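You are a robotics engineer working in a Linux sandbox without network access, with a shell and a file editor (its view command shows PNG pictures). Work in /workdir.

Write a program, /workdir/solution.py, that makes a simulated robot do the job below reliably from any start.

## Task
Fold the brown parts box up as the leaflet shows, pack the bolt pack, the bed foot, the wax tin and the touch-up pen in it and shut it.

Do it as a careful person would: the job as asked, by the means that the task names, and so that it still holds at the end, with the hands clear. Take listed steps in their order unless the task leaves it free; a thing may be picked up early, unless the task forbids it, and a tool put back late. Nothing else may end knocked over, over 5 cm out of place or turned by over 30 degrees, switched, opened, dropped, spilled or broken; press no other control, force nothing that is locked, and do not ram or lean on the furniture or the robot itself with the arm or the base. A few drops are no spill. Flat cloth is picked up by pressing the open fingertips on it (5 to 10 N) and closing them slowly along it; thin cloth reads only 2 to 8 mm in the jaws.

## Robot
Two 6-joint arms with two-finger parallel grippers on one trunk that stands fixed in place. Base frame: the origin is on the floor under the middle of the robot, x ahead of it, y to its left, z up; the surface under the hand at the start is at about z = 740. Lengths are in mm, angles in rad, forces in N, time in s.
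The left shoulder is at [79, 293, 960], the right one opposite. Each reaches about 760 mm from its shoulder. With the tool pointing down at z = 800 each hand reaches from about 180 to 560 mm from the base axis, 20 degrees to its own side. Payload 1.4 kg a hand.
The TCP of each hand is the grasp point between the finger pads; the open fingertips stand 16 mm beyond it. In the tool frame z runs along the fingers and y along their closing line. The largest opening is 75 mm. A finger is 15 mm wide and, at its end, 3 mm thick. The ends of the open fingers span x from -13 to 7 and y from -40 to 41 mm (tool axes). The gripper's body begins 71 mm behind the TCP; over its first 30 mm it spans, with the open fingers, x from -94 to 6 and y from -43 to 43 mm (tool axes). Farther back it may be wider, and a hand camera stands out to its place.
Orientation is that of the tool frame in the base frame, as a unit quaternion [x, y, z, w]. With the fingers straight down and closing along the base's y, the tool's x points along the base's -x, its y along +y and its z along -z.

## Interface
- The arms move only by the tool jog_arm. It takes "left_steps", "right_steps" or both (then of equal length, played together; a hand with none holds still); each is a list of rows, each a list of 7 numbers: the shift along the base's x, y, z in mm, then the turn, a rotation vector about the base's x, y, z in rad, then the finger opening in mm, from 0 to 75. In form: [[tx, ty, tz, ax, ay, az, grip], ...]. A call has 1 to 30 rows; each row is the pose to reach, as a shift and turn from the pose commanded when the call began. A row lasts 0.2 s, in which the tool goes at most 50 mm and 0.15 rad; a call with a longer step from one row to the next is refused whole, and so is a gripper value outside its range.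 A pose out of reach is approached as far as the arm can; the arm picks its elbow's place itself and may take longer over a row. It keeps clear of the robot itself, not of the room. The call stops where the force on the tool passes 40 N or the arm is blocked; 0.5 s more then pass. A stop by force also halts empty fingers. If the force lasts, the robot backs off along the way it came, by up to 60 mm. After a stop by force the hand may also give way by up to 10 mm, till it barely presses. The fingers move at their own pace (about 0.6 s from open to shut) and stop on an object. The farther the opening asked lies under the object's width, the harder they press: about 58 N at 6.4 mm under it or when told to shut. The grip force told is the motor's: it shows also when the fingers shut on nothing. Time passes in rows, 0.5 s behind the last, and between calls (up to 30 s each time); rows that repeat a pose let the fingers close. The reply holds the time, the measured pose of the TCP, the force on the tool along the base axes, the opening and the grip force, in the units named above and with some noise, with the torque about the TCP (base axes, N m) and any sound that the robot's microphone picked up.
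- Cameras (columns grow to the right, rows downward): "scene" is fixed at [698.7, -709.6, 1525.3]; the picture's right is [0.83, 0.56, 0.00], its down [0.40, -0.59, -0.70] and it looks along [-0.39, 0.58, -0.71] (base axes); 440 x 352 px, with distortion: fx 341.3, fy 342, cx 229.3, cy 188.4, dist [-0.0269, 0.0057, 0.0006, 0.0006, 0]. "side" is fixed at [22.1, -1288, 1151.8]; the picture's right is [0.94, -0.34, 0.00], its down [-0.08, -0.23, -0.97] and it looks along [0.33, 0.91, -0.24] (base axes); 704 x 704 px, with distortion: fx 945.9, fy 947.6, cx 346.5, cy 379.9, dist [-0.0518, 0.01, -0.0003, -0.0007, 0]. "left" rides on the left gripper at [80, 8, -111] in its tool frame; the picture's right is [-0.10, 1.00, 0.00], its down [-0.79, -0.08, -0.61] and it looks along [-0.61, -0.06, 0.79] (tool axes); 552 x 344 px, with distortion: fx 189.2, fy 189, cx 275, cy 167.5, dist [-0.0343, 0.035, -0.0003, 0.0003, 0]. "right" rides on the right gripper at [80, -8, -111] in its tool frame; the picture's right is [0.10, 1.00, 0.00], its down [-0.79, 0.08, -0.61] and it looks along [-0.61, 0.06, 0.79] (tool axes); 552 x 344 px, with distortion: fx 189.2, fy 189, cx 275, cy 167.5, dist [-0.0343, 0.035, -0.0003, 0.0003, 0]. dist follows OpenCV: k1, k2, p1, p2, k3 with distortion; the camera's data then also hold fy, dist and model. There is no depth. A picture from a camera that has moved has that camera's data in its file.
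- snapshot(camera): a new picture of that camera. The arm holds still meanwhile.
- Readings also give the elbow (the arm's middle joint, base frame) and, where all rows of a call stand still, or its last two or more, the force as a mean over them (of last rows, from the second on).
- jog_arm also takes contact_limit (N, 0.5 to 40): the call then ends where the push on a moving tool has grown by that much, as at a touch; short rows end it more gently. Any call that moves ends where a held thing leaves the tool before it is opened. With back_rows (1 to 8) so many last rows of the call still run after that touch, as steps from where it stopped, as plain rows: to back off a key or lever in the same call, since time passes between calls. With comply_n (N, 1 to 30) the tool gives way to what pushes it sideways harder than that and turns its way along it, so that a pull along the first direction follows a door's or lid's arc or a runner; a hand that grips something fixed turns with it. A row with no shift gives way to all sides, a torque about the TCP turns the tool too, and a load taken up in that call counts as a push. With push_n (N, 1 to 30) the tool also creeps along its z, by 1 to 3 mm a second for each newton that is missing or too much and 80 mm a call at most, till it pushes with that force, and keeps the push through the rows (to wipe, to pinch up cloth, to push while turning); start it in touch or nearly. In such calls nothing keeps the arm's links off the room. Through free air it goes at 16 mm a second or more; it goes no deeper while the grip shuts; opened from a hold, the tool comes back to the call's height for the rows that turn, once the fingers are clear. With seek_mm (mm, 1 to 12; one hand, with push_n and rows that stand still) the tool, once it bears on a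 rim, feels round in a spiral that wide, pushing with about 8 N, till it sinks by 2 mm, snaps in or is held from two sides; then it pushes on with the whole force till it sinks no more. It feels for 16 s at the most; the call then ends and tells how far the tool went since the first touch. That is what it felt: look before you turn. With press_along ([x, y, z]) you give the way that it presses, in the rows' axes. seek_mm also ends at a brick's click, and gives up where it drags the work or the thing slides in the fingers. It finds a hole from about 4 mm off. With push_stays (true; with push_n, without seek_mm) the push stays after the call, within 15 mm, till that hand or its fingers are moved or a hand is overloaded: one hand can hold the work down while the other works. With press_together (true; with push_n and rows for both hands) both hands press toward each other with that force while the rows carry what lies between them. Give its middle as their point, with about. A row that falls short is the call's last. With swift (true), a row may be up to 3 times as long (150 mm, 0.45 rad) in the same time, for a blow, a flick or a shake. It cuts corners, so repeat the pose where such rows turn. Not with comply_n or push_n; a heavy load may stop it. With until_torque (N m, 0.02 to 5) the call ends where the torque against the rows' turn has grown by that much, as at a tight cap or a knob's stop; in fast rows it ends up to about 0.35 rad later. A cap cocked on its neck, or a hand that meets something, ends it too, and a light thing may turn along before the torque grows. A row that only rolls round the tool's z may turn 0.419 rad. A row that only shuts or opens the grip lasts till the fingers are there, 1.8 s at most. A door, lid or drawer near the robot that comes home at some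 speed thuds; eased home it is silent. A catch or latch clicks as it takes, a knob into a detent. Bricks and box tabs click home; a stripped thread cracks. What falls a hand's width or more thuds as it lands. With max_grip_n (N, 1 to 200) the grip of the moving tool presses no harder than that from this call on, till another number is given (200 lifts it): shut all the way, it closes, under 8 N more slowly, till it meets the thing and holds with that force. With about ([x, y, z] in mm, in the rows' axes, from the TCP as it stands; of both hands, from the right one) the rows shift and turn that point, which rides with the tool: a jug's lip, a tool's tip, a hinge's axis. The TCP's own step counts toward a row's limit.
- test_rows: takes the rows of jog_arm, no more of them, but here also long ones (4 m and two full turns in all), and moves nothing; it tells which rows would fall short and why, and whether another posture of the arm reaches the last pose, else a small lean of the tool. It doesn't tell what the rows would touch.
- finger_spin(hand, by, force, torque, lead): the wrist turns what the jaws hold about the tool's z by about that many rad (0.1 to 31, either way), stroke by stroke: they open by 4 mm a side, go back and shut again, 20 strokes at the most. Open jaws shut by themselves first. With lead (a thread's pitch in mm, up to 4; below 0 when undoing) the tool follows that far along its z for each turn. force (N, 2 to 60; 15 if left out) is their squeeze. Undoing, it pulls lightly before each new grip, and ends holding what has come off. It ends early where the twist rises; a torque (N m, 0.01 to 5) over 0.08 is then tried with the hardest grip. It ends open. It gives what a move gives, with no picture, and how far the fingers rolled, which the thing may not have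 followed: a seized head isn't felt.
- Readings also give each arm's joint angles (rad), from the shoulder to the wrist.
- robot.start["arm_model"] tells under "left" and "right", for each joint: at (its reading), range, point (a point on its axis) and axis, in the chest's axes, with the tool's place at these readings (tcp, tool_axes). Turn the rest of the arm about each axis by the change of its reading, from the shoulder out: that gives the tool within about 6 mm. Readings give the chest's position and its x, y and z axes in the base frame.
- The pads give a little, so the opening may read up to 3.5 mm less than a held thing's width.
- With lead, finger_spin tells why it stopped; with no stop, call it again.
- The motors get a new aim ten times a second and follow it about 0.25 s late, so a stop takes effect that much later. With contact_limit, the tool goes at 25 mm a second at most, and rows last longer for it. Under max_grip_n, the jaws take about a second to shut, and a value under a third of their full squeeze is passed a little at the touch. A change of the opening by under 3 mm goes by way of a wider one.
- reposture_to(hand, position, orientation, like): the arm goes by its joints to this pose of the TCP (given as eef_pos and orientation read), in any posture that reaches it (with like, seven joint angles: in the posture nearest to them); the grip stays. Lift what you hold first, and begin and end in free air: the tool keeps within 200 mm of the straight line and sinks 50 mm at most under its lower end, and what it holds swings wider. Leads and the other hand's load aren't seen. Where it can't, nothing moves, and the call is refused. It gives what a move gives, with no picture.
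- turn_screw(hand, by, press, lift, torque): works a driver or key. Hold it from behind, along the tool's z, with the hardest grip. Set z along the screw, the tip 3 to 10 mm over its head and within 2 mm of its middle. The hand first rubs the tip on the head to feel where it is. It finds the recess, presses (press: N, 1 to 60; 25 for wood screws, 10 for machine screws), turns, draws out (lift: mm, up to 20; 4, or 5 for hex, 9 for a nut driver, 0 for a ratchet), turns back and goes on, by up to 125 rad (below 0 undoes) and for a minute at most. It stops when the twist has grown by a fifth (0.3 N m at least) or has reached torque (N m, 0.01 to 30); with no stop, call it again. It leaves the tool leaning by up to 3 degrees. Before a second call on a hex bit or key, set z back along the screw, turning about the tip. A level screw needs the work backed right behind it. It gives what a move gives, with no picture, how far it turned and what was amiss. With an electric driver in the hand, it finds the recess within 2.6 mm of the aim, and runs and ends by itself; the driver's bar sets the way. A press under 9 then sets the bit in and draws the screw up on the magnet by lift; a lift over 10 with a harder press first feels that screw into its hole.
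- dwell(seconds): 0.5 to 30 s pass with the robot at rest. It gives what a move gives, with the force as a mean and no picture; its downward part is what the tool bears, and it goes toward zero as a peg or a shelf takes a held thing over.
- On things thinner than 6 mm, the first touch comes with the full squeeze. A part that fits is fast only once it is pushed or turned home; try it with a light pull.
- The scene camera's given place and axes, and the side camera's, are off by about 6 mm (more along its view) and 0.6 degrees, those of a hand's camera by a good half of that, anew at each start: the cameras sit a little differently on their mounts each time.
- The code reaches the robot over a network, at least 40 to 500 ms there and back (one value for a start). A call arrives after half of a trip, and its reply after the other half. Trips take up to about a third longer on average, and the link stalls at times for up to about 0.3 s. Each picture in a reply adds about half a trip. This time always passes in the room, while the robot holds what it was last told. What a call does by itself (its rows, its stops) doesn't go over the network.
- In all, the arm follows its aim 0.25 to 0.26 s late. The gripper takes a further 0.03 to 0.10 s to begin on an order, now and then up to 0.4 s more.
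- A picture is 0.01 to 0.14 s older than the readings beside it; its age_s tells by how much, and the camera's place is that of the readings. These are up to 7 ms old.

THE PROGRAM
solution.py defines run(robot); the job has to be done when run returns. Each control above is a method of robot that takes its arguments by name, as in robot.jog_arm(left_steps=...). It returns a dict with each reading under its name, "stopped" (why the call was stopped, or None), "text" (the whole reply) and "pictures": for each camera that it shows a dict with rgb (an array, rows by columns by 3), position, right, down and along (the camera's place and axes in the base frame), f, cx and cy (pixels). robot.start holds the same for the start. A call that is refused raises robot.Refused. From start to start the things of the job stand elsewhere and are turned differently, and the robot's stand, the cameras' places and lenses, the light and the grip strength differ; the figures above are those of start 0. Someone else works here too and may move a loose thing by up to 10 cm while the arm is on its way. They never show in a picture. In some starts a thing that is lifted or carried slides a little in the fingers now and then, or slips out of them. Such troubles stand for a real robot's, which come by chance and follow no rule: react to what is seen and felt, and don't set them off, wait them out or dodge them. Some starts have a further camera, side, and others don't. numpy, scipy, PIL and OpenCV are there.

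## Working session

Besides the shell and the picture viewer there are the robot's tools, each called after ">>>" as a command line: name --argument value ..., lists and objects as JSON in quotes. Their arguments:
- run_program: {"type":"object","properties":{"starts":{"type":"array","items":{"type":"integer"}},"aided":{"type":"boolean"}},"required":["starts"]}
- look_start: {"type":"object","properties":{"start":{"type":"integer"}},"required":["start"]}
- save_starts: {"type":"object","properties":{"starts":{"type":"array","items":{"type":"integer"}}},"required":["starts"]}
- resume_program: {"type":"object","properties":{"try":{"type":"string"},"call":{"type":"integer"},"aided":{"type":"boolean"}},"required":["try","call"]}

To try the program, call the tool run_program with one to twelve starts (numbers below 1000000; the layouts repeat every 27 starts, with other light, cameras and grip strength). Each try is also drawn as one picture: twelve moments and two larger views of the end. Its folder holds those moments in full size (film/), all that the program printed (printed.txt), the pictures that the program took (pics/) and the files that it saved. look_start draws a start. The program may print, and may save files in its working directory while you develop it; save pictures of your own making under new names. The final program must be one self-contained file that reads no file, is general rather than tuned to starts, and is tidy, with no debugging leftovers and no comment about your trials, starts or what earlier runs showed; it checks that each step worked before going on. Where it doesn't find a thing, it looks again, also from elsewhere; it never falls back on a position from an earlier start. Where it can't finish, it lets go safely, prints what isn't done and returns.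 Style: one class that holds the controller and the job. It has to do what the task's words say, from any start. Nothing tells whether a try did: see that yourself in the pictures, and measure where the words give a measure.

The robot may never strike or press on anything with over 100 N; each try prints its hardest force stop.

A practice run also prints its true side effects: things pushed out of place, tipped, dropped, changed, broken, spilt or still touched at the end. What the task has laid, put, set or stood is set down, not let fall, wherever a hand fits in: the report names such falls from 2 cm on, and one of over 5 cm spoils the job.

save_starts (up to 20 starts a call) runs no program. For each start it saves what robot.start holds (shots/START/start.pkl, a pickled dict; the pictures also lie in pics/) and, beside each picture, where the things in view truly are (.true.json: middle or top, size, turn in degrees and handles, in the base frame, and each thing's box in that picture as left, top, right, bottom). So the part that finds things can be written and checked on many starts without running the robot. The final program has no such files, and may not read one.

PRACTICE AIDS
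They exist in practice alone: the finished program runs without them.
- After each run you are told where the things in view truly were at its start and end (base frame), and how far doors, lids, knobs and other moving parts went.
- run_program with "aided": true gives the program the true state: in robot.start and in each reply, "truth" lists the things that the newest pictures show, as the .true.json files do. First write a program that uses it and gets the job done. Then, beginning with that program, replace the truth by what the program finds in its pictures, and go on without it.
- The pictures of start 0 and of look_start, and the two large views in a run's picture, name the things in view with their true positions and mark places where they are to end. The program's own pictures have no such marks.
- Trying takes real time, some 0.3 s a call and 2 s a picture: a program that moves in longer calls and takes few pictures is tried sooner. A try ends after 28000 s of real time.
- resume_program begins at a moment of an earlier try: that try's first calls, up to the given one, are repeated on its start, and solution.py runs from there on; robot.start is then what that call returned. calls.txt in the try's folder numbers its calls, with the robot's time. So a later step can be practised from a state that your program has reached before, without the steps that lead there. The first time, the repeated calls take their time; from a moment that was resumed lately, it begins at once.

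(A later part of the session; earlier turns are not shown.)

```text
truly, at the start (base frame, mm): brown parts box middle [492.0, 16.0, 741.0], turned 32.0 degrees; bolt pack middle [715.0, -306.0, 751.0], turned 132.0 degrees; brown parts box inside top [491.0, 17.0, 743.0], turned 32.0 degrees; bed foot middle [450.0, -399.0, 751.0], turned 98.0 degrees; wax tin middle [457.0, 510.0, 750.0], turned -85.0 degrees; touch-up pen middle [476.0, 415.0, 749.0], turned 58.0 degrees; brown parts box lid middle [366.0, 219.0, 741.0], turned to 0.0 degrees (shut 90.0, open 0.0); brown parts box back wall middle [428.0, 120.0, 741.0], turned to -0.0 degrees (shut 90.0, open 0.0); brown parts box left lid wing middle [273.0, 166.0, 741.0], turned to 0.0 degrees (shut 90.0, open 0.0); brown parts box left back ear middle [328.0, 58.0, 741.0], turned to 0.0 degrees (shut 90.0, open 0.0); brown parts box right lid wing middle [456.0, 279.0, 741.0], turned to 0.0 degrees (shut 90.0, open 0.0); brown parts box lid flap middle [307.0, 315.0, 741.0], turned to 0.0 degrees (shut 90.0, open 0.0); brown parts box right back ear middle [527.0, 181.0, 741.0], turned to 0.0 degrees (shut 90.0, open 0.0); brown parts box left side middle [392.0, -46.0, 741.0], turned to 0.0 degrees (shut 90.0, open 0.0); brown parts box right side middle [592.0, 77.0, 741.0], turned to 0.0 degrees (shut 90.0, open 0.0); brown parts box front wall middle [556.0, -88.0, 741.0], turned to -0.0 degrees (shut 90.0, open 0.0)
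truly, at the end (base frame, mm): brown parts box wall top middle [392.0, -113.0, 793.0], turned to 80.6 degrees (shut 90.0, open 0.0); brown parts box lid flap middle [391.0, -104.0, 777.0], turned to 88.5 degrees (shut 90.0, open 0.0); brown parts box front wall middle [392.0, -116.0, 767.0], turned to 89.5 degrees (shut 90.0, open 0.0); brown parts box back wall middle [383.0, 78.0, 767.0], turned to 87.4 degrees (shut 90.0, open 0.0); brown parts box lid middle [387.0, -12.0, 795.0], turned to 90.9 degrees (shut 90.0, open 0.0); brown parts box left lid wing middle [301.0, -20.0, 775.0], turned to 90.8 degrees (shut 90.0, open 0.0); brown parts box left side middle [296.0, -24.0, 767.0], turned to 89.5 degrees (shut 90.0, open 0.0); brown parts box right side middle [479.0, -15.0, 767.0], turned to 89.5 degrees (shut 90.0, open 0.0)
truly, parts that move: brown parts box lid turns from 90 (shut) to 0 (open) degrees: 0 at the start, -1.5 to 91.6 on the way, 90.9 at the end; brown parts box back wall turns from 90 (shut) to 0 (open) degrees: -0 at the start, -2.8 to 90.5 on the way, 87.4 at the end; brown parts box left lid wing turns from 90 (shut) to 0 (open) degrees: 0 at the start, 0 to 152.2 on the way, 90.8 at the end; brown parts box left back ear turns from 90 (shut) to 0 (open) degrees: 0 at the start, -27.7 to 149.9 on the way, 89.4 at the end; brown parts box right lid wing turns from 90 (shut) to 0 (open) degrees: 0 at the start, 0 to 146.4 on the way, 87.6 at the end; brown parts box lid flap turns from 90 (shut) to 0 (open) degrees: 0 at the start, 0 to 144 on the way, 88.5 at the end; brown parts box right back ear turns from 90 (shut) to 0 (open) degrees: 0 at the start, -42.2 to 138.8 on the way, 90 at the end; brown parts box left side turns from 90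 (shut) to 0 (open) degrees: 0 at the start, -0.2 to 147.3 on the way, 89.5 at the end

start 149: the program ran to its end; ended at 1519 s after 894 calls; force stops 0; side effects: none; picture: runs/085_start149/film.png
truly, at the start (base frame, mm): brown parts box middle [429.0, 42.0, 741.0], turned -28.0 degrees; bolt pack middle [653.0, -380.0, 751.0], turned -151.0 degrees; brown parts box inside top [430.0, 44.0, 743.0], turned -28.0 degrees; bed foot middle [380.0, -330.0, 751.0], turned -86.0 degrees; wax tin middle [317.0, 284.0, 750.0], turned -32.0 degrees; touch-up pen middle [447.0, 448.0, 749.0], turned 89.0 degrees; brown parts box inner wall middle [345.0, -116.0, 741.0], turned to 0.0 degrees (shut 90.0, open 0.0); brown parts box wall top middle [358.0, -91.0, 741.0], turned to -0.0 degrees (shut 90.0, open 0.0); brown parts box front wall middle [372.0, -66.0, 741.0], turned to -0.0 degrees (shut 90.0, open 0.0); brown parts box left front ear middle [268.0, -11.0, 741.0], turned to -0.0 degrees (shut 90.0, open 0.0); brown parts box left side middle [326.0, 97.0, 741.0], turned to 0.0 degrees (shut 90.0, open 0.0); brown parts box right front ear middle [475.0, -121.0, 741.0], turned to -0.0 degrees (shut 90.0, open 0.0); brown parts box left back ear middle [383.0, 205.0, 741.0], turned to 0.0 degrees (shut 90.0, open 0.0); brown parts box back wall middle [486.0, 150.0, 741.0], turned to -0.0 degrees (shut 90.0, open 0.0); brown parts box right side middle [532.0, -13.0, 741.0], turned to 0.0 degrees (shut 90.0, open 0.0); brown parts box left lid wing middle [449.0, 307.0, 741.0], turned to 0.0 degrees (shut 90.0, open 0.0)
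truly, at the end (base frame, mm): brown parts box middle [386.0, -18.0, 741.0], turned 3.0 degrees; brown parts box wall top middle [391.0, -112.0, 793.0], turned to 79.1 degrees (shut 90.0, open 0.0); brown parts box front wall middle [391.0, -115.0, 767.0], turned to 89.6 degrees (shut 90.0, open 0.0); brown parts box inner wall middle [391.0, -108.0, 769.0], turned to 99.9 degrees (shut 90.0, open 0.0); brown parts box back wall middle [380.0, 78.0, 767.0], turned to 90.5 degrees (shut 90.0, open 0.0); brown parts box lid middle [385.0, -14.0, 789.0], turned to 91.6 degrees (shut 90.0, open 0.0); brown parts box left lid wing middle [298.0, -21.0, 769.0], turned to 88.0 degrees (shut 90.0, open 0.0); brown parts box left side middle [294.0, -23.0, 767.0], turned to 89.8 degrees (shut 90.0, open 0.0); brown parts box right side middle [477.0, -13.0, 767.0], turned to 89.5 degrees (shut 90.0, open 0.0)
truly, parts that move: brown parts box inner wall turns from 90 (shut) to 0 (open) degrees: 0 at the start, 0 to 109.7 on the way, 99.9 at the end; brown parts box wall top turns from 90 (shut) to 0 (open) degrees: -0 at the start, -0 to 96.9 on the way, 79.1 at the end; brown parts box front wall turns from 90 (shut) to 0 (open) degrees: -0 at the start, -3.2 to 90.5 on the way, 89.6 at the end; brown parts box left front ear turns from 90 (shut) to 0 (open) degrees: -0 at the start, -27.7 to 137.7 on the way, 89.6 at the end; brown parts box left side turns from 90 (shut) to 0 (open) degrees: 0 at the start, -0.2 to 147 on the way, 89.8 at the end; brown parts box right front ear turns from 90 (shut) to 0 (open) degrees: -0 at the start, -42.8 to 135 on the way, 89.6 at the end; brown parts box left back ear turns from 90 (shut) to 0 (open) degrees: 0 at the start, -26.6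 to 149.6 on the way, 90 at the end; brown parts box back wall turns from 90 (shut) to 0 (open) degrees: -0 at the start, -2.8 to 90.5 on the way, 90.5 at the end

start 151: the program ran to its end; ended at 1434 s after 899 calls; force stops 0; side effects: none; picture: runs/085_start151/film.png
truly, at the start (base frame, mm): brown parts box middle [439.0, -171.0, 741.0], turned 33.0 degrees; bolt pack middle [529.0, -482.0, 751.0], turned 102.0 degrees; brown parts box inside top [438.0, -170.0, 743.0], turned 33.0 degrees; bed foot middle [314.0, -519.0, 751.0], turned 11.0 degrees; wax tin middle [417.0, 379.0, 750.0], turned -57.0 degrees; touch-up pen middle [365.0, 296.0, 749.0], turned 105.0 degrees; brown parts box left side middle [340.0, -235.0, 741.0], turned to 0.0 degrees (shut 90.0, open 0.0); brown parts box left back ear middle [274.0, -133.0, 741.0], turned to 0.0 degrees (shut 90.0, open 0.0); brown parts box lid middle [309.0, 29.0, 741.0], turned to 0.0 degrees (shut 90.0, open 0.0); brown parts box lid flap middle [248.0, 124.0, 741.0], turned to 0.0 degrees (shut 90.0, open 0.0); brown parts box left lid wing middle [217.0, -26.0, 741.0], turned to 0.0 degrees (shut 90.0, open 0.0); brown parts box left front ear middle [407.0, -338.0, 741.0], turned to -0.0 degrees (shut 90.0, open 0.0); brown parts box back wall middle [372.0, -69.0, 741.0], turned to -0.0 degrees (shut 90.0, open 0.0); brown parts box right lid wing middle [397.0, 91.0, 741.0], turned to 0.0 degrees (shut 90.0, open 0.0); brown parts box front wall middle [505.0, -274.0, 741.0], turned to -0.0 degrees (shut 90.0, open 0.0); brown parts box wall top middle [521.0, -298.0, 741.0], turned to -0.0 degrees (shut 90.0, open 0.0)
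truly, at the end (base frame, mm): brown parts box middle [394.0, -21.0, 741.0], turned 2.0 degrees; brown parts box wall top middle [397.0, -114.0, 793.0], turned to 80.8 degrees (shut 90.0, open 0.0); brown parts box lid flap middle [397.0, -106.0, 776.0], turned to 88.4 degrees (shut 90.0, open 0.0); brown parts box front wall middle [397.0, -118.0, 767.0], turned to 89.5 degrees (shut 90.0, open 0.0); brown parts box back wall middle [390.0, 77.0, 767.0], turned to 87.4 degrees (shut 90.0, open 0.0); brown parts box lid middle [393.0, -14.0, 795.0], turned to 91.1 degrees (shut 90.0, open 0.0); brown parts box left lid wing middle [307.0, -21.0, 775.0], turned to 90.6 degrees (shut 90.0, open 0.0); brown parts box left side middle [302.0, -24.0, 767.0], turned to 89.5 degrees (shut 90.0, open 0.0); brown parts box right side middle [485.0, -18.0, 767.0], turned to 90.0 degrees (shut 90.0, open 0.0); leaflet middle [773.0, -135.0, 873.0], turned -84.0 degrees
truly, parts that move: brown parts box left side turns from 90 (shut) to 0 (open) degrees: 0 at the start, -0.1 to 145.6 on the way, 89.5 at the end; brown parts box left back ear turns from 90 (shut) to 0 (open) degrees: 0 at the start, -22.5 to 150.2 on the way, 89.4 at the end; brown parts box lid turns from 90 (shut) to 0 (open) degrees: 0 at the start, -5 to 91.6 on the way, 91.1 at the end; brown parts box lid flap turns from 90 (shut) to 0 (open) degrees: 0 at the start, 0 to 143.6 on the way, 88.4 at the end; brown parts box left lid wing turns from 90 (shut) to 0 (open) degrees: 0 at the start, 0 to 151.7 on the way, 90.6 at the end; brown parts box left front ear turns from 90 (shut) to 0 (open) degrees: -0 at the start, -25 to 137.2 on the way, 89.6 at the end; brown parts box back wall turns from 90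 (shut) to 0 (open) degrees: -0 at the start, -3 to 90.5 on the way, 87.4 at the end; brown parts box right lid wing turns from 90 (shut) to 0 (open) degrees: 0 at the start, 0 to 147.6 on the way, 88.1 at the end

start 153: the program ran to its end; ended at 1553 s after 920 calls; force stops 1, the hardest at 40 N; side effects: none; picture: runs/085_start153/film.png
truly, at the start (base frame, mm): brown parts box middle [396.0, -133.0, 741.0], turned -25.0 degrees; bolt pack middle [665.0, -348.0, 751.0], turned -105.0 degrees; brown parts box inside top [397.0, -132.0, 743.0], turned -25.0 degrees; bed foot middle [546.0, -393.0, 751.0], turned 45.0 degrees; wax tin middle [514.0, 372.0, 750.0], turned 107.0 degrees; touch-up pen middle [422.0, 273.0, 749.0], turned 99.0 degrees; brown parts box left back ear middle [342.0, 27.0, 741.0], turned to 0.0 degrees (shut 90.0, open 0.0); brown parts box left side middle [290.0, -83.0, 741.0], turned to 0.0 degrees (shut 90.0, open 0.0); brown parts box left lid wing middle [403.0, 132.0, 741.0], turned to 0.0 degrees (shut 90.0, open 0.0); brown parts box back wall middle [448.0, -23.0, 741.0], turned to -0.0 degrees (shut 90.0, open 0.0); brown parts box lid middle [498.0, 83.0, 741.0], turned to 0.0 degrees (shut 90.0, open 0.0); brown parts box inner wall middle [319.0, -295.0, 741.0], turned to 0.0 degrees (shut 90.0, open 0.0); brown parts box left front ear middle [238.0, -194.0, 741.0], turned to -0.0 degrees (shut 90.0, open 0.0); brown parts box wall top middle [331.0, -270.0, 741.0], turned to -0.0 degrees (shut 90.0, open 0.0); brown parts box front wall middle [344.0, -244.0, 741.0], turned to -0.0 degrees (shut 90.0, open 0.0); brown parts box right front ear middle [449.0, -294.0, 741.0], turned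 to -0.0 degrees (shut 90.0, open 0.0)
truly, at the end (base frame, mm): brown parts box middle [404.0, -15.0, 741.0], turned 1.0 degrees; brown parts box wall top middle [406.0, -108.0, 793.0], turned to 82.2 degrees (shut 90.0, open 0.0); brown parts box lid flap middle [406.0, -100.0, 778.0], turned to 88.7 degrees (shut 90.0, open 0.0); brown parts box front wall middle [406.0, -111.0, 767.0], turned to 89.5 degrees (shut 90.0, open 0.0); brown parts box back wall middle [401.0, 83.0, 767.0], turned to 87.4 degrees (shut 90.0, open 0.0); brown parts box lid middle [404.0, -7.0, 796.0], turned to 90.7 degrees (shut 90.0, open 0.0); brown parts box left lid wing middle [318.0, -14.0, 776.0], turned to 92.4 degrees (shut 90.0, open 0.0); brown parts box left side middle [312.0, -17.0, 767.0], turned to 89.5 degrees (shut 90.0, open 0.0); brown parts box right lid wing middle [491.0, -9.0, 776.0], turned to 88.0 degrees (shut 90.0, open 0.0); brown parts box right side middle [495.0, -12.0, 767.0], turned to 89.5 degrees (shut 90.0, open 0.0)
truly, parts that move: brown parts box left back ear turns from 90 (shut) to 0 (open) degrees: 0 at the start, -23.4 to 149.8 on the way, 89.4 at the end; brown parts box left side turns from 90 (shut) to 0 (open) degrees: 0 at the start, -0.2 to 145.9 on the way, 89.5 at the end; brown parts box left lid wing turns from 90 (shut) to 0 (open) degrees: 0 at the start, 0 to 154.6 on the way, 92.4 at the end; brown parts box back wall turns from 90 (shut) to 0 (open) degrees: -0 at the start, -2.9 to 90.5 on the way, 87.4 at the end; brown parts box lid turns from 90 (shut) to 0 (open) degrees: 0 at the start, -5.3 to 91.6 on the way, 90.7 at the end; brown parts box inner wall turns from 90 (shut) to 0 (open) degrees: 0 at the start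, 0 to 100.5 on the way, 96.9 at the end; brown parts box left front ear turns from 90 (shut) to 0 (open) degrees: -0 at the start, -24.8 to 137.3 on the way, 89.6 at the end; brown parts box wall top turns from 90 (shut) to 0 (open) degrees: -0 at the start, -0 to 103.3 on the way, 82.2 at the end

start 156: the program ran to its end; ended at 1756 s after 889 calls; force stops 0; side effects: none; picture: runs/085_start156/film.png
truly, at the start (base frame, mm): brown parts box middle [406.0, -161.0, 741.0], turned 13.0 degrees; bolt pack middle [598.0, -382.0, 751.0], turned -116.0 degrees; brown parts box inside top [406.0, -159.0, 743.0], turned 13.0 degrees; bed foot middle [464.0, -422.0, 751.0], turned 81.0 degrees; wax tin middle [578.0, 293.0, 750.0], turned -156.0 degrees; touch-up pen middle [339.0, 332.0, 749.0], turned 105.0 degrees; brown parts box left lid wing middle [246.0, 50.0, 741.0], turned to 0.0 degrees (shut 90.0, open 0.0); brown parts box lid middle [350.0, 72.0, 741.0], turned to 0.0 degrees (shut 90.0, open 0.0); brown parts box left back ear middle [264.0, -70.0, 741.0], turned to 0.0 degrees (shut 90.0, open 0.0); brown parts box lid flap middle [324.0, 181.0, 741.0], turned to 0.0 degrees (shut 90.0, open 0.0); brown parts box back wall middle [378.0, -42.0, 741.0], turned to -0.0 degrees (shut 90.0, open 0.0); brown parts box right lid wing middle [454.0, 100.0, 741.0], turned to 0.0 degrees (shut 90.0, open 0.0); brown parts box left front ear middle [321.0, -307.0, 741.0], turned to -0.0 degrees (shut 90.0, open 0.0); brown parts box right back ear middle [492.0, -15.0, 741.0], turned to 0.0 degrees (shut 90.0, open 0.0); brown parts box left side middle [292.0, -188.0, 741.0], turned to 0.0 degrees (shut 90.0, open 0.0); brown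 parts box inner wall middle [448.0, -335.0, 741.0], turned to 0.0 degrees (shut 90.0, open 0.0)
truly, at the end (base frame, mm): brown parts box middle [396.0, -10.0, 741.0], turned 1.0 degrees; wax tin middle [350.0, 27.0, 753.0], turned 47.0 degrees; brown parts box wall top middle [398.0, -104.0, 793.0], turned to 83.3 degrees (shut 90.0, open 0.0); brown parts box lid flap middle [397.0, -95.0, 777.0], turned to 88.5 degrees (shut 90.0, open 0.0); brown parts box front wall middle [398.0, -107.0, 767.0], turned to 89.5 degrees (shut 90.0, open 0.0); brown parts box inner wall middle [397.0, -100.0, 768.0], turned to 95.9 degrees (shut 90.0, open 0.0); brown parts box back wall middle [394.0, 88.0, 767.0], turned to 87.4 degrees (shut 90.0, open 0.0); brown parts box lid middle [396.0, -3.0, 795.0], turned to 90.8 degrees (shut 90.0, open 0.0); brown parts box left lid wing middle [308.0, -9.0, 775.0], turned to 88.8 degrees (shut 90.0, open 0.0); brown parts box left side middle [304.0, -12.0, 767.0], turned to 89.5 degrees (shut 90.0, open 0.0); brown parts box right lid wing middle [483.0, -5.0, 775.0], turned to 88.0 degrees (shut 90.0, open 0.0); brown parts box right side middle [487.0, -8.0, 767.0], turned to 89.5 degrees (shut 90.0, open 0.0); leaflet middle [722.0, -89.0, 873.0], turned -92.0 degrees
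truly, parts that move: brown parts box left lid wing turns from 90 (shut) to 0 (open) degrees: 0 at the start, 0 to 148.9 on the way, 88.8 at the end; brown parts box lid turns from 90 (shut) to 0 (open) degrees: 0 at the start, -5.3 to 91.6 on the way, 90.8 at the end; brown parts box left back ear turns from 90 (shut) to 0 (open) degrees: 0 at the start, -23.5 to 149.8 on the way, 89.4 at the end; brown parts box lid flap turns from 90 (shut) to 0 (open) degrees: 0 at the start, 0 to 143.8 on the way, 88.5 at the end; brown parts box back wall turns from 90 (shut) to 0 (open) degrees: -0 at the start, -2.8 to 90.5 on the way, 87.4 at the end; brown parts box right lid wing turns from 90 (shut) to 0 (open) degrees: 0 at the start, 0 to 147.4 on the way, 88 at the end; brown parts box left front ear turns from 90 (shut) to 0 (open) degrees: -0 at the start, -25.7 to 137.8 on the way, 89.6 at the end; brown parts box right back ear turns from 90 (shut) to 0 (open) degrees: 0 at the start, -41.1 to 139.6 on the way, 90 at the end

start 158: the program ran to its end; ended at 1595 s after 968 calls; force stops 0; side effects: none; picture: runs/085_start158/film.png
truly, at the start (base frame, mm): brown parts box middle [507.0, -58.0, 741.0], turned 2.0 degrees; bolt pack middle [514.0, -434.0, 751.0], turned -30.0 degrees; brown parts box inside top [506.0, -56.0, 743.0], turned 2.0 degrees; bed foot middle [378.0, -322.0, 751.0], turned 94.0 degrees; wax tin middle [778.0, 403.0, 750.0], turned -121.0 degrees; touch-up pen middle [455.0, 452.0, 749.0], turned 62.0 degrees; brown parts box left front ear middle [395.0, -185.0, 741.0], turned to -0.0 degrees (shut 90.0, open 0.0); brown parts box left side middle [389.0, -63.0, 741.0], turned to 0.0 degrees (shut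 90.0, open 0.0); brown parts box front wall middle [512.0, -180.0, 741.0], turned to -0.0 degrees (shut 90.0, open 0.0); brown parts box wall top middle [513.0, -209.0, 741.0], turned to -0.0 degrees (shut 90.0, open 0.0); brown parts box inner wall middle [514.0, -237.0, 741.0], turned to 0.0 degrees (shut 90.0, open 0.0); brown parts box left back ear middle [384.0, 59.0, 741.0], turned to 0.0 degrees (shut 90.0, open 0.0); brown parts box back wall middle [501.0, 64.0, 741.0], turned to -0.0 degrees (shut 90.0, open 0.0); brown parts box right front ear middle [629.0, -175.0, 741.0], turned to -0.0 degrees (shut 90.0, open 0.0); brown parts box lid flap middle [492.0, 293.0, 741.0], turned to 0.0 degrees (shut 90.0, open 0.0); brown parts box right side middle [624.0, -53.0, 741.0], turned to 0.0 degrees (shut 90.0, open 0.0)
truly, at the end (base frame, mm): brown parts box middle [391.0, -21.0, 741.0], turned 4.0 degrees; bed foot middle [350.0, -56.0, 754.0], turned -176.0 degrees; brown parts box wall top middle [397.0, -115.0, 793.0], turned to 81.1 degrees (shut 90.0, open 0.0); brown parts box lid flap middle [396.0, -106.0, 778.0], turned to 88.7 degrees (shut 90.0, open 0.0); brown parts box front wall middle [397.0, -118.0, 767.0], turned to 89.5 degrees (shut 90.0, open 0.0); brown parts box back wall middle [385.0, 76.0, 767.0], turned to 87.4 degrees (shut 90.0, open 0.0); brown parts box lid middle [391.0, -14.0, 796.0], turned to 90.6 degrees (shut 90.0, open 0.0); brown parts box left lid wing middle [304.0, -23.0, 776.0], turned to 90.5 degrees (shut 90.0, open 0.0); brown parts box left side middle [300.0, -27.0, 767.0], turned to 89.5 degrees (shut 90.0, open 0.0); brown parts box right lid wing middle [479.0, -13.0, 776.0], turned to 87.9 degrees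 (shut 90.0, open 0.0); brown parts box right side middle [483.0, -16.0, 767.0], turned to 89.5 degrees (shut 90.0, open 0.0)
truly, parts that move: brown parts box left front ear turns from 90 (shut) to 0 (open) degrees: -0 at the start, -27.2 to 137.5 on the way, 89.6 at the end; brown parts box left side turns from 90 (shut) to 0 (open) degrees: 0 at the start, -0.1 to 146.9 on the way, 89.5 at the end; brown parts box front wall turns from 90 (shut) to 0 (open) degrees: -0 at the start, -2.1 to 90.5 on the way, 89.5 at the end; brown parts box wall top turns from 90 (shut) to 0 (open) degrees: -0 at the start, -0 to 103 on the way, 81.1 at the end; brown parts box inner wall turns from 90 (shut) to 0 (open) degrees: 0 at the start, 0 to 100.5 on the way, 98 at the end; brown parts box left back ear turns from 90 (shut) to 0 (open) degrees: 0 at the start, -26.4 to 150.1 on the way, 89.4 at the end; brown parts box back wall turns from 90 (shut) to 0 (open) degrees: -0 at the start, -2.9 to 90.5 on the way, 87.4 at the end; brown parts box right front ear turns from 90 (shut) to 0 (open) degrees: -0 at the start, -41.9 to 136.7 on the way, 89.6 at the end

start 159: the program ran to its end; ended at 1475 s after 891 calls; force stops 0; side effects: none; picture: runs/085_start159/film.png
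truly, at the start (base frame, mm): brown parts box middle [506.0, -40.0, 741.0], turned 11.0 degrees; bolt pack middle [646.0, -363.0, 751.0], turned -176.0 degrees; brown parts box inside top [506.0, -38.0, 743.0], turned 11.0 degrees; bed foot middle [547.0, -297.0, 751.0], turned -75.0 degrees; wax tin middle [628.0, 372.0, 750.0], turned -31.0 degrees; touch-up pen middle [401.0, 402.0, 749.0], turned 121.0 degrees; brown parts box left back ear middle [369.0, 58.0, 741.0], turned to 0.0 degrees (shut 90.0, open 0.0); brown parts box left lid wing middle [357.0, 179.0, 741.0], turned to 0.0 degrees (shut 90.0, open 0.0); brown parts box left side middle [391.0, -62.0, 741.0], turned to 0.0 degrees (shut 90.0, open 0.0); brown parts box lid middle [462.0, 195.0, 741.0], turned to 0.0 degrees (shut 90.0, open 0.0); brown parts box back wall middle [484.0, 80.0, 741.0], turned to -0.0 degrees (shut 90.0, open 0.0); brown parts box lid flap middle [442.0, 306.0, 741.0], turned to 0.0 degrees (shut 90.0, open 0.0); brown parts box left front ear middle [414.0, -182.0, 741.0], turned to -0.0 degrees (shut 90.0, open 0.0); brown parts box right lid wing middle [567.0, 218.0, 741.0], turned to 0.0 degrees (shut 90.0, open 0.0); brown parts box inner wall middle [539.0, -217.0, 741.0], turned to 0.0 degrees (shut 90.0, open 0.0); brown parts box right back ear middle [599.0, 101.0, 741.0], turned to 0.0 degrees (shut 90.0, open 0.0)
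truly, at the end (base frame, mm): brown parts box middle [391.0, -26.0, 741.0], turned 4.0 degrees; brown parts box wall top middle [398.0, -119.0, 793.0], turned to 77.7 degrees (shut 90.0, open 0.0); brown parts box front wall middle [398.0, -122.0, 767.0], turned to 89.6 degrees (shut 90.0, open 0.0); brown parts box inner wall middle [398.0, -115.0, 769.0], turned to 101.3 degrees (shut 90.0, open 0.0); brown parts box back wall middle [385.0, 70.0, 767.0], turned to 90.4 degrees (shut 90.0, open 0.0); brown parts box lid middle [391.0, -21.0, 789.0], turned to 91.6 degrees (shut 90.0, open 0.0); brown parts box left lid wing middle [304.0, -30.0, 769.0], turned to 88.0 degrees (shut 90.0, open 0.0); brown parts box left side middle [300.0, -32.0, 767.0], turned to 89.5 degrees (shut 90.0, open 0.0); brown parts box right side middle [483.0, -19.0, 767.0], turned to 89.5 degrees (shut 90.0, open 0.0)
truly, parts that move: brown parts box left back ear turns from 90 (shut) to 0 (open) degrees: 0 at the start, -25.6 to 150.7 on the way, 90 at the end; brown parts box left lid wing turns from 90 (shut) to 0 (open) degrees: 0 at the start, 0 to 143.3 on the way, 88 at the end; brown parts box left side turns from 90 (shut) to 0 (open) degrees: 0 at the start, -0.1 to 146.7 on the way, 89.5 at the end; brown parts box lid turns from 90 (shut) to 0 (open) degrees: 0 at the start, -3.2 to 91.6 on the way, 91.6 at the end; brown parts box back wall turns from 90 (shut) to 0 (open) degrees: -0 at the start, -2.8 to 90.5 on the way, 90.4 at the end; brown parts box lid flap turns from 90 (shut) to 0 (open) degrees: 0 at the start, 0 to 144.4 on the way, 88.7 at the end; brown parts box left front ear turns from 90 (shut) to 0 (open) degrees: -0 at the start, -27.8 to 138.5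 on the way, 89.6 at the end; brown parts box right lid wing turns from 90 (shut) to 0 (open) degrees: 0 at the start, 0 to 147.5 on the way, 88 at the end

start 160: the program ran to its end; ended at 1781 s after 889 calls; force stops 0; side effects: none; picture: runs/085_start160/film.png
truly, at the start (base frame, mm): brown parts box middle [538.0, -177.0, 741.0], turned 15.0 degrees; bolt pack middle [634.0, -533.0, 751.0], turned 111.0 degrees; brown parts box inside top [537.0, -175.0, 743.0], turned 15.0 degrees; bed foot middle [366.0, -356.0, 751.0], turned -28.0 degrees; wax tin middle [551.0, 286.0, 750.0], turned 28.0 degrees; touch-up pen middle [531.0, 354.0, 749.0], turned 91.0 degrees; brown parts box left side middle [425.0, -208.0, 741.0], turned to 0.0 degrees (shut 90.0, open 0.0); brown parts box left back ear middle [393.0, -90.0, 741.0], turned to 0.0 degrees (shut 90.0, open 0.0); brown parts box left front ear middle [458.0, -326.0, 741.0], turned to -0.0 degrees (shut 90.0, open 0.0); brown parts box back wall middle [505.0, -59.0, 741.0], turned to -0.0 degrees (shut 90.0, open 0.0); brown parts box left lid wing middle [370.0, 29.0, 741.0], turned to 0.0 degrees (shut 90.0, open 0.0); brown parts box front wall middle [570.0, -294.0, 741.0], turned to -0.0 degrees (shut 90.0, open 0.0); brown parts box lid flap middle [444.0, 162.0, 741.0], turned to 0.0 degrees (shut 90.0, open 0.0); brown parts box wall top middle [578.0, -322.0, 741.0], turned to -0.0 degrees (shut 90.0, open 0.0); brown parts box inner wall middle [586.0, -350.0, 741.0], turned to 0.0 degrees (shut 90.0, open 0.0); brown parts box lid middle [474.0, 54.0, 741.0], turned to 0.0 degrees (shut 90.0, open 0.0)
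truly, at the end (base frame, mm): brown parts box middle [392.0, -25.0, 741.0], turned 3.0 degrees; brown parts box wall top middle [398.0, -118.0, 793.0], turned to 79.4 degrees (shut 90.0, open 0.0); brown parts box lid flap middle [398.0, -110.0, 778.0], turned to 88.8 degrees (shut 90.0, open 0.0); brown parts box front wall middle [398.0, -121.0, 767.0], turned to 89.5 degrees (shut 90.0, open 0.0); brown parts box inner wall middle [398.0, -114.0, 769.0], turned to 99.7 degrees (shut 90.0, open 0.0); brown parts box back wall middle [386.0, 73.0, 767.0], turned to 87.4 degrees (shut 90.0, open 0.0); brown parts box lid middle [392.0, -17.0, 796.0], turned to 90.5 degrees (shut 90.0, open 0.0); brown parts box left lid wing middle [306.0, -27.0, 776.0], turned to 91.2 degrees (shut 90.0, open 0.0); brown parts box left side middle [301.0, -30.0, 767.0], turned to 89.5 degrees (shut 90.0, open 0.0); brown parts box right side middle [484.0, -19.0, 767.0], turned to 89.5 degrees (shut 90.0, open 0.0)
truly, parts that move: brown parts box left side turns from 90 (shut) to 0 (open) degrees: 0 at the start, -0.1 to 146.2 on the way, 89.5 at the end; brown parts box left back ear turns from 90 (shut) to 0 (open) degrees: 0 at the start, -24 to 149.9 on the way, 89.4 at the end; brown parts box left front ear turns from 90 (shut) to 0 (open) degrees: -0 at the start, -26.4 to 137.3 on the way, 89.6 at the end; brown parts box back wall turns from 90 (shut) to 0 (open) degrees: -0 at the start, -2.9 to 90.5 on the way, 87.4 at the end; brown parts box left lid wing turns from 90 (shut) to 0 (open) degrees: 0 at the start, 0 to 152.6 on the way, 91.2 at the end; brown parts box front wall turns from 90 (shut) to 0 (open) degrees: -0 at the start, -2.8 to 90.5 on the way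, 89.5 at the end; brown parts box lid flap turns from 90 (shut) to 0 (open) degrees: 0 at the start, 0 to 147.8 on the way, 88.8 at the end; brown parts box wall top turns from 90 (shut) to 0 (open) degrees: -0 at the start, -0 to 100.7 on the way, 79.4 at the end

start 161: the program ran to its end; ended at 1555 s after 985 calls; force stops 0; side effects: none; picture: runs/085_start161/film.png
truly, at the start (base frame, mm): brown parts box middle [379.0, 116.0, 741.0], turned 162.0 degrees; bolt pack middle [659.0, -207.0, 751.0], turned 8.0 degrees; brown parts box inside top [379.0, 114.0, 743.0], turned 162.0 degrees; bed foot middle [482.0, -290.0, 751.0], turned -94.0 degrees; wax tin middle [345.0, 539.0, 750.0], turned 41.0 degrees; touch-up pen middle [382.0, 400.0, 749.0], turned 122.0 degrees; brown parts box right side middle [268.0, 152.0, 741.0], turned to 0.0 degrees (shut 90.0, open 0.0); brown parts box right front ear middle [306.0, 269.0, 741.0], turned to -0.0 degrees (shut 90.0, open 0.0); brown parts box front wall middle [417.0, 232.0, 741.0], turned to -0.0 degrees (shut 90.0, open 0.0); brown parts box right back ear middle [231.0, 36.0, 741.0], turned to 0.0 degrees (shut 90.0, open 0.0); brown parts box wall top middle [426.0, 260.0, 741.0], turned to -0.0 degrees (shut 90.0, open 0.0); brown parts box lid flap middle [271.0, -219.0, 741.0], turned to 0.0 degrees (shut 90.0, open 0.0); brown parts box inner wall middle [434.0, 287.0, 741.0], turned to 0.0 degrees (shut 90.0, open 0.0); brown parts box back wall middle [342.0, 0.0, 741.0], turned to -0.0 degrees (shut 90.0, open 0.0); brown parts box left side middle [491.0, 80.0, 741.0], turned to 0.0 degrees (shut 90.0, open 0.0); brown parts box left lid wing middle [407.0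, -148.0, 741.0], turned to 0.0 degrees (shut 90.0, open 0.0)
truly, at the end (base frame, mm): brown parts box middle [400.0, 21.0, 741.0], turned 176.0 degrees; brown parts box wall top middle [406.0, 114.0, 793.0], turned to 80.0 degrees (shut 90.0, open 0.0); brown parts box front wall middle [406.0, 118.0, 767.0], turned to 89.5 degrees (shut 90.0, open 0.0); brown parts box inner wall middle [406.0, 110.0, 769.0], turned to 99.1 degrees (shut 90.0, open 0.0); brown parts box back wall middle [393.0, -75.0, 767.0], turned to 90.5 degrees (shut 90.0, open 0.0); brown parts box lid middle [399.0, 16.0, 789.0], turned to 91.6 degrees (shut 90.0, open 0.0); brown parts box right lid wing middle [312.0, 25.0, 769.0], turned to 88.0 degrees (shut 90.0, open 0.0); brown parts box right side middle [308.0, 27.0, 767.0], turned to 89.5 degrees (shut 90.0, open 0.0); brown parts box left lid wing middle [487.0, 13.0, 769.0], turned to 88.0 degrees (shut 90.0, open 0.0); brown parts box left side middle [491.0, 15.0, 767.0], turned to 89.5 degrees (shut 90.0, open 0.0); leaflet middle [662.0, 163.0, 873.0], turned -83.0 degrees
truly, parts that move: brown parts box right side turns from 90 (shut) to 0 (open) degrees: 0 at the start, -0.1 to 146.8 on the way, 89.5 at the end; brown parts box right front ear turns from 90 (shut) to 0 (open) degrees: -0 at the start, -27.2 to 137.7 on the way, 89.6 at the end; brown parts box front wall turns from 90 (shut) to 0 (open) degrees: -0 at the start, -2.4 to 90.5 on the way, 89.5 at the end; brown parts box right back ear turns from 90 (shut) to 0 (open) degrees: 0 at the start, -26 to 149.3 on the way, 90 at the end; brown parts box wall top turns from 90 (shut) to 0 (open) degrees: -0 at the start, -0.1 to 100.5 on the way, 80 at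 the end; brown parts box lid flap turns from 90 (shut) to 0 (open) degrees: 0 at the start, 0 to 143.4 on the way, 88.7 at the end; brown parts box inner wall turns from 90 (shut) to 0 (open) degrees: 0 at the start, 0 to 111.2 on the way, 99.1 at the end; brown parts box back wall turns from 90 (shut) to 0 (open) degrees: -0 at the start, -2.9 to 90.5 on the way, 90.5 at the end
```

```bash
cd /workdir && cp -r src src_85 && cat final.py && wc -l src/*.py && python3 final.py && wc -l solution.py && python3 -m py_compile solution.py && awk 'length>120' solution.py | wc -l
```

```text
import re,ast
parts='base view box things core s1_find s2_fold s3_lid s4_pack s5_main'.split()
s=''.join(open(f'/workdir/src/{p}.py').read() for p in parts)
s=''.join(l for l in s.splitlines(True) if not re.match(r'\s*(self\.(pr|dbg|mark)\(|pr = dbg)',l))
s=re.sub(r'\n+(\n(?:def|class) )',r'\n\n\1',s)
ast.parse(s); assert not re.search(r'self\.(pr|dbg|mark|terr)\(|fmt\(',s)
open('/workdir/solution.py','w').write(s); print(len(s.splitlines()),'lines; long:',[i+1 for i,l in enumerate(s.splitlines()) if len(l)>120])
   253 src/base.py
   169 src/box.py
   301 src/core.py
   101 src/dev.py
    95 src/exp.py
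   201 src/s1_find.py
   509 src/s2_fold.py
   185 src/s3_lid.py
   194 src/s4_pack.py
   194 src/s5_main.py
   173 src/things.py
   117 src/view.py
  2492 total
2260 lines; long: [650, 665, 711, 1326, 1385, 1386, 1387, 1395, 1429, 1433, 1444, 1471, 1512, 1569, 1700, 1877, 1899, 1901, 1926, 1970, 2025, 2190, 2250]
2260 solution.py
23
```

```bash
cd /workdir && grep "tuck\|#[1-9]\|!!" runs/085_start*/log.txt | cut -c1-200 | head -80
```

```text
runs/085_start143/log.txt:== lifting the front ear+ #1 M116 t=179 real=253 cpu=27
runs/085_start143/log.txt:== lifting the front ear- #1 M200 t=318 real=385 cpu=34
runs/085_start143/log.txt:  !! 466 ['heard: click, click']
runs/085_start143/log.txt:911 tuck ready 72.0 lag -4.0 r tip 1,-112,83 g 0.0/41 | dB 4,1,1,0 be+=90 lid=74
runs/085_start143/log.txt:913 tuck pushed 73.5 r tip -2,-85,82 g 0.0/41 | dB 4,1,1,0 back=89 flap=88 lid=77
runs/085_start143/log.txt:919 tuck down 74.5 False r tip -3,-84,79 g 0.0/41 | dB 4,-1,1,0 back=86 lid=80
runs/085_start143/log.txt:933 tuck ready 70.5 lag -3.5 r tip 0,-112,87 g 0.0/41 | dB 5,-1,1,-1 lid=76
runs/085_start143/log.txt:935 tuck pushed 72.0 r tip -1,-82,87 g 0.0/40 | dB 6,0,1,0 flap=92 lid=79
runs/085_start143/log.txt:941 tuck down 80.5 True r tip -4,-87,61 g 0.0/41 | dB 4,0,0,0 flap=95 lid=85
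runs/085_start144/log.txt:  !! 96 ['stopped in row 12 (left hand): the force on the tool passed its limit at 40 N (the readings are from after the stop); the commande']
runs/085_start144/log.txt:== sliding the box #1 M108 t=168 real=231 cpu=34
runs/085_start144/log.txt:== lifting the front ear+ #1 M139 t=214 real=274 cpu=36
runs/085_start144/log.txt:== lifting the front ear- #1 M202 t=335 real=385 cpu=43
runs/085_start144/log.txt:  !! 213 ['stopped in row 8 (right hand): the held thing left the tool; the commanded pose is now the measured one']
runs/085_start144/log.txt:== lifting the front ear- #2 M217 t=355 real=404 cpu=44
runs/085_start144/log.txt:== lifting the front ear- #3 M232 t=375 real=422 cpu=45
runs/085_start144/log.txt:== locking the inner wall #1 M488 t=842 real=942 cpu=67
runs/085_start144/log.txt:  !! 534 ['heard: click, click']
runs/085_start144/log.txt:875 tuck ready 72.5 lag -3.5 r tip 1,-112,82 g 0.0/37 | dB -4,1,1,0 lid=73 w-=87
runs/085_start144/log.txt:877 tuck pushed 74.0 r tip -2,-83,80 g 0.0/37 | dB -4,1,1,0 back=87 flap=112 lid=78
runs/085_start144/log.txt:883 tuck down 81.0 True r tip 0,-84,59 g 0.0/37 | dB -4,1,1,0 flap=121 lid=84
runs/085_start145/log.txt:== lifting the front ear+ #1 M104 t=176 real=227 cpu=24
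runs/085_start145/log.txt:== lifting the front ear+ #2 M120 t=199 real=246 cpu=25
runs/085_start145/log.txt:== lifting the front ear- #1 M198 t=343 real=381 cpu=33
runs/085_start145/log.txt:  !! 443 ['stopped in row 1 (right hand): the held thing left the tool; the commanded pose is now the measured one']
runs/085_start145/log.txt:  !! 444 ['heard: click, click']
runs/085_start145/log.txt:== packing the touch-up pen #1 M786 t=1409 real=1523 cpu=109
runs/085_start145/log.txt:== packing the touch-up pen #2 M823 t=1443 real=1554 cpu=110
runs/085_start145/log.txt:== packing the touch-up pen #3 M841 t=1458 real=1574 cpu=112
runs/085_start145/log.txt:890 tuck ready 71.5 lag -3.0 r tip 1,-111,83 g 0.1/40 | dB 10,2,0,-1 be+=90 lid=72 s+=89
runs/085_start145/log.txt:892 tuck pushed 73.5 r tip -2,-81,81 g 0.1/40 | dB 10,1,0,-1 flap=111 lid=75
runs/085_start145/log.txt:898 tuck down 81.5 True r tip 3,-84,60 g 0.1/40 | dB 10,-2,0,1 flap=122 lid=82
runs/085_start146/log.txt:== sliding the box #1 M70 t=134 real=198 cpu=22
runs/085_start146/log.txt:== lifting the front ear+ #1 M101 t=178 real=246 cpu=24
runs/085_start146/log.txt:== lifting the front ear- #1 M164 t=299 real=362 cpu=30
runs/085_start146/log.txt:  !! 409 ['stopped in row 1 (right hand): the held thing left the tool; the commanded pose is now the measured one']
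runs/085_start146/log.txt:  !! 412 ['heard: click, click']
runs/085_start146/log.txt:  !! 673 ['stopped in row 2 (right hand): the held thing left the tool; the commanded pose is now the measured one']
runs/085_start146/log.txt:== packing the bed foot #1 M673 t=1293 real=1447 cpu=108
runs/085_start146/log.txt:  !! 699 ['stopped in row 2 (right hand): the held thing left the tool; the commanded pose is now the measured one']
runs/085_start146/log.txt:== packing the bed foot #2 M699 t=1311 real=1470 cpu=110
runs/085_start146/log.txt:848 tuck ready 73.0 lag -3.5 r tip 1,-112,80 g 0.0/44 | dB -5,-1,0,0 lid=75 w+=87
runs/085_start146/log.txt:850 tuck pushed 73.5 r tip -1,-83,78 g 0.0/45 | dB -5,-1,0,1 back=87 flap=105 lid=79
runs/085_start146/log.txt:856 tuck down 80.5 True r tip -1,-84,59 g 0.0/44 | dB -5,-2,0,0 flap=115 lid=86
runs/085_start149/log.txt:== sliding the box #1 M94 t=162 real=228 cpu=28
runs/085_start149/log.txt:  !! 107 ["left OOR: row 3 (row 3: the arm would meet the robot's body; short by 6.0 mm and 0.0 rad)"]
runs/085_start149/log.txt:  !! 108 ["left OOR: row 1 (row 1: the arm would meet the robot's body; short by 4.0 mm and 0.0 rad)"]
runs/085_start149/log.txt:  !! 109 ["left OOR: row 1 (row 1: the arm would meet the robot's body; short by 4.0 mm and 0.0 rad)"]
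runs/085_start149/log.txt:  !! 110 ["left OOR: row 1 (row 1: the arm would meet the robot's body; short by 5.0 mm and 0.0 rad)"]
runs/085_start149/log.txt:  !! 111 ["left OOR: row 1 (row 1: the arm would meet the robot's body; short by 5.0 mm and 0.0 rad)"]
runs/085_start149/log.txt:== lifting the front ear+ #1 M130 t=210 real=270 cpu=31
runs/085_start149/log.txt:== lifting the front ear- #1 M213 t=353 real=412 cpu=38
runs/085_start149/log.txt:  !! 460 ['heard: click, click']
runs/085_start149/log.txt:  !! 651 ['stopped in row 6 (right hand): the held thing left the tool; the commanded pose is now the measured one']
runs/085_start149/log.txt:== packing the bolt pack #1 M651 t=1199 real=1361 cpu=100
runs/085_start149/log.txt:  !! 719 ['stopped in row 8 (right hand): the held thing left the tool; the commanded pose is now the measured one']
runs/085_start149/log.txt:== packing the bed foot #1 M719 t=1264 real=1425 cpu=103
runs/085_start149/log.txt:869 tuck ready 73.0 lag -3.5 r tip 0,-112,79 g 0.0/36 | dB -5,2,0,1 be+=90 lid=73 s+=89 w-=88
runs/085_start149/log.txt:871 tuck pushed 74.5 r tip -1,-82,78 g 0.0/36 | dB -5,2,0,1 flap=115 lid=74
runs/085_start149/log.txt:877 tuck down 81.0 True r tip -2,-82,60 g 0.0/36 | dB -5,2,-1,0 flap=124 lid=81
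runs/085_start151/log.txt:== lifting the front ear+ #1 M116 t=185 real=251 cpu=38
runs/085_start151/log.txt:== lifting the front ear- #1 M180 t=298 real=358 cpu=45
runs/085_start151/log.txt:  !! 193 ['stopped in row 9 (right hand): the held thing left the tool; the commanded pose is now the measured one']
runs/085_start151/log.txt:== lifting the front ear- #2 M197 t=319 real=377 cpu=46
runs/085_start151/log.txt:== lifting the front ear- #3 M214 t=340 real=396 cpu=48
runs/085_start151/log.txt:  !! 465 ['stopped in row 1 (right hand): the held thing left the tool; the commanded pose is now the measured one']
runs/085_start151/log.txt:  !! 471 ['heard: click, click']
runs/085_start151/log.txt:== packing the touch-up pen #1 M804 t=1296 real=1456 cpu=115
runs/085_start151/log.txt:== packing the touch-up pen #2 M822 t=1307 real=1475 cpu=116
runs/085_start151/log.txt:874 tuck ready 72.0 lag -3.5 r tip 0,-111,83 g 0.0/44 | dB -3,-2,0,0 be+=90 inner=98 lid=71
runs/085_start151/log.txt:876 tuck pushed 73.0 r tip 0,-81,83 g 0.0/44 | dB -3,-2,0,0 flap=112 lid=72
runs/085_start151/log.txt:882 tuck down 81.5 True r tip -1,-80,61 g 0.0/44 | dB -3,-1,0,0 flap=124 lid=81
runs/085_start153/log.txt:== sliding the box #1 M129 t=192 real=284 cpu=33
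runs/085_start153/log.txt:  !! 143 ["left OOR: row 2 (row 2: the arm would meet the robot's body; short by 5.0 mm and 0.0 rad)"]
runs/085_start153/log.txt:  !! 144 ["left OOR: row 2 (row 2: the arm would meet the robot's body; short by 4.0 mm and 0.0 rad)"]
runs/085_start153/log.txt:== lifting the front ear+ #1 M163 t=237 real=328 cpu=36
runs/085_start153/log.txt:  !! 176 ['stopped in row 6 (right hand): the held thing left the tool; the commanded pose is now the measured one']
runs/085_start153/log.txt:  !! 179 ['stopped in row 2 (right hand): the force on the tool passed its limit at 40 N (the readings are from after the stop); the commande']
runs/085_start153/log.txt:== lifting the front ear- #1 M232 t=362 real=450 cpu=42
runs/085_start153/log.txt:  !! 245 ['stopped in row 9 (right hand): the held thing left the tool; the commanded pose is now the measured one']
```

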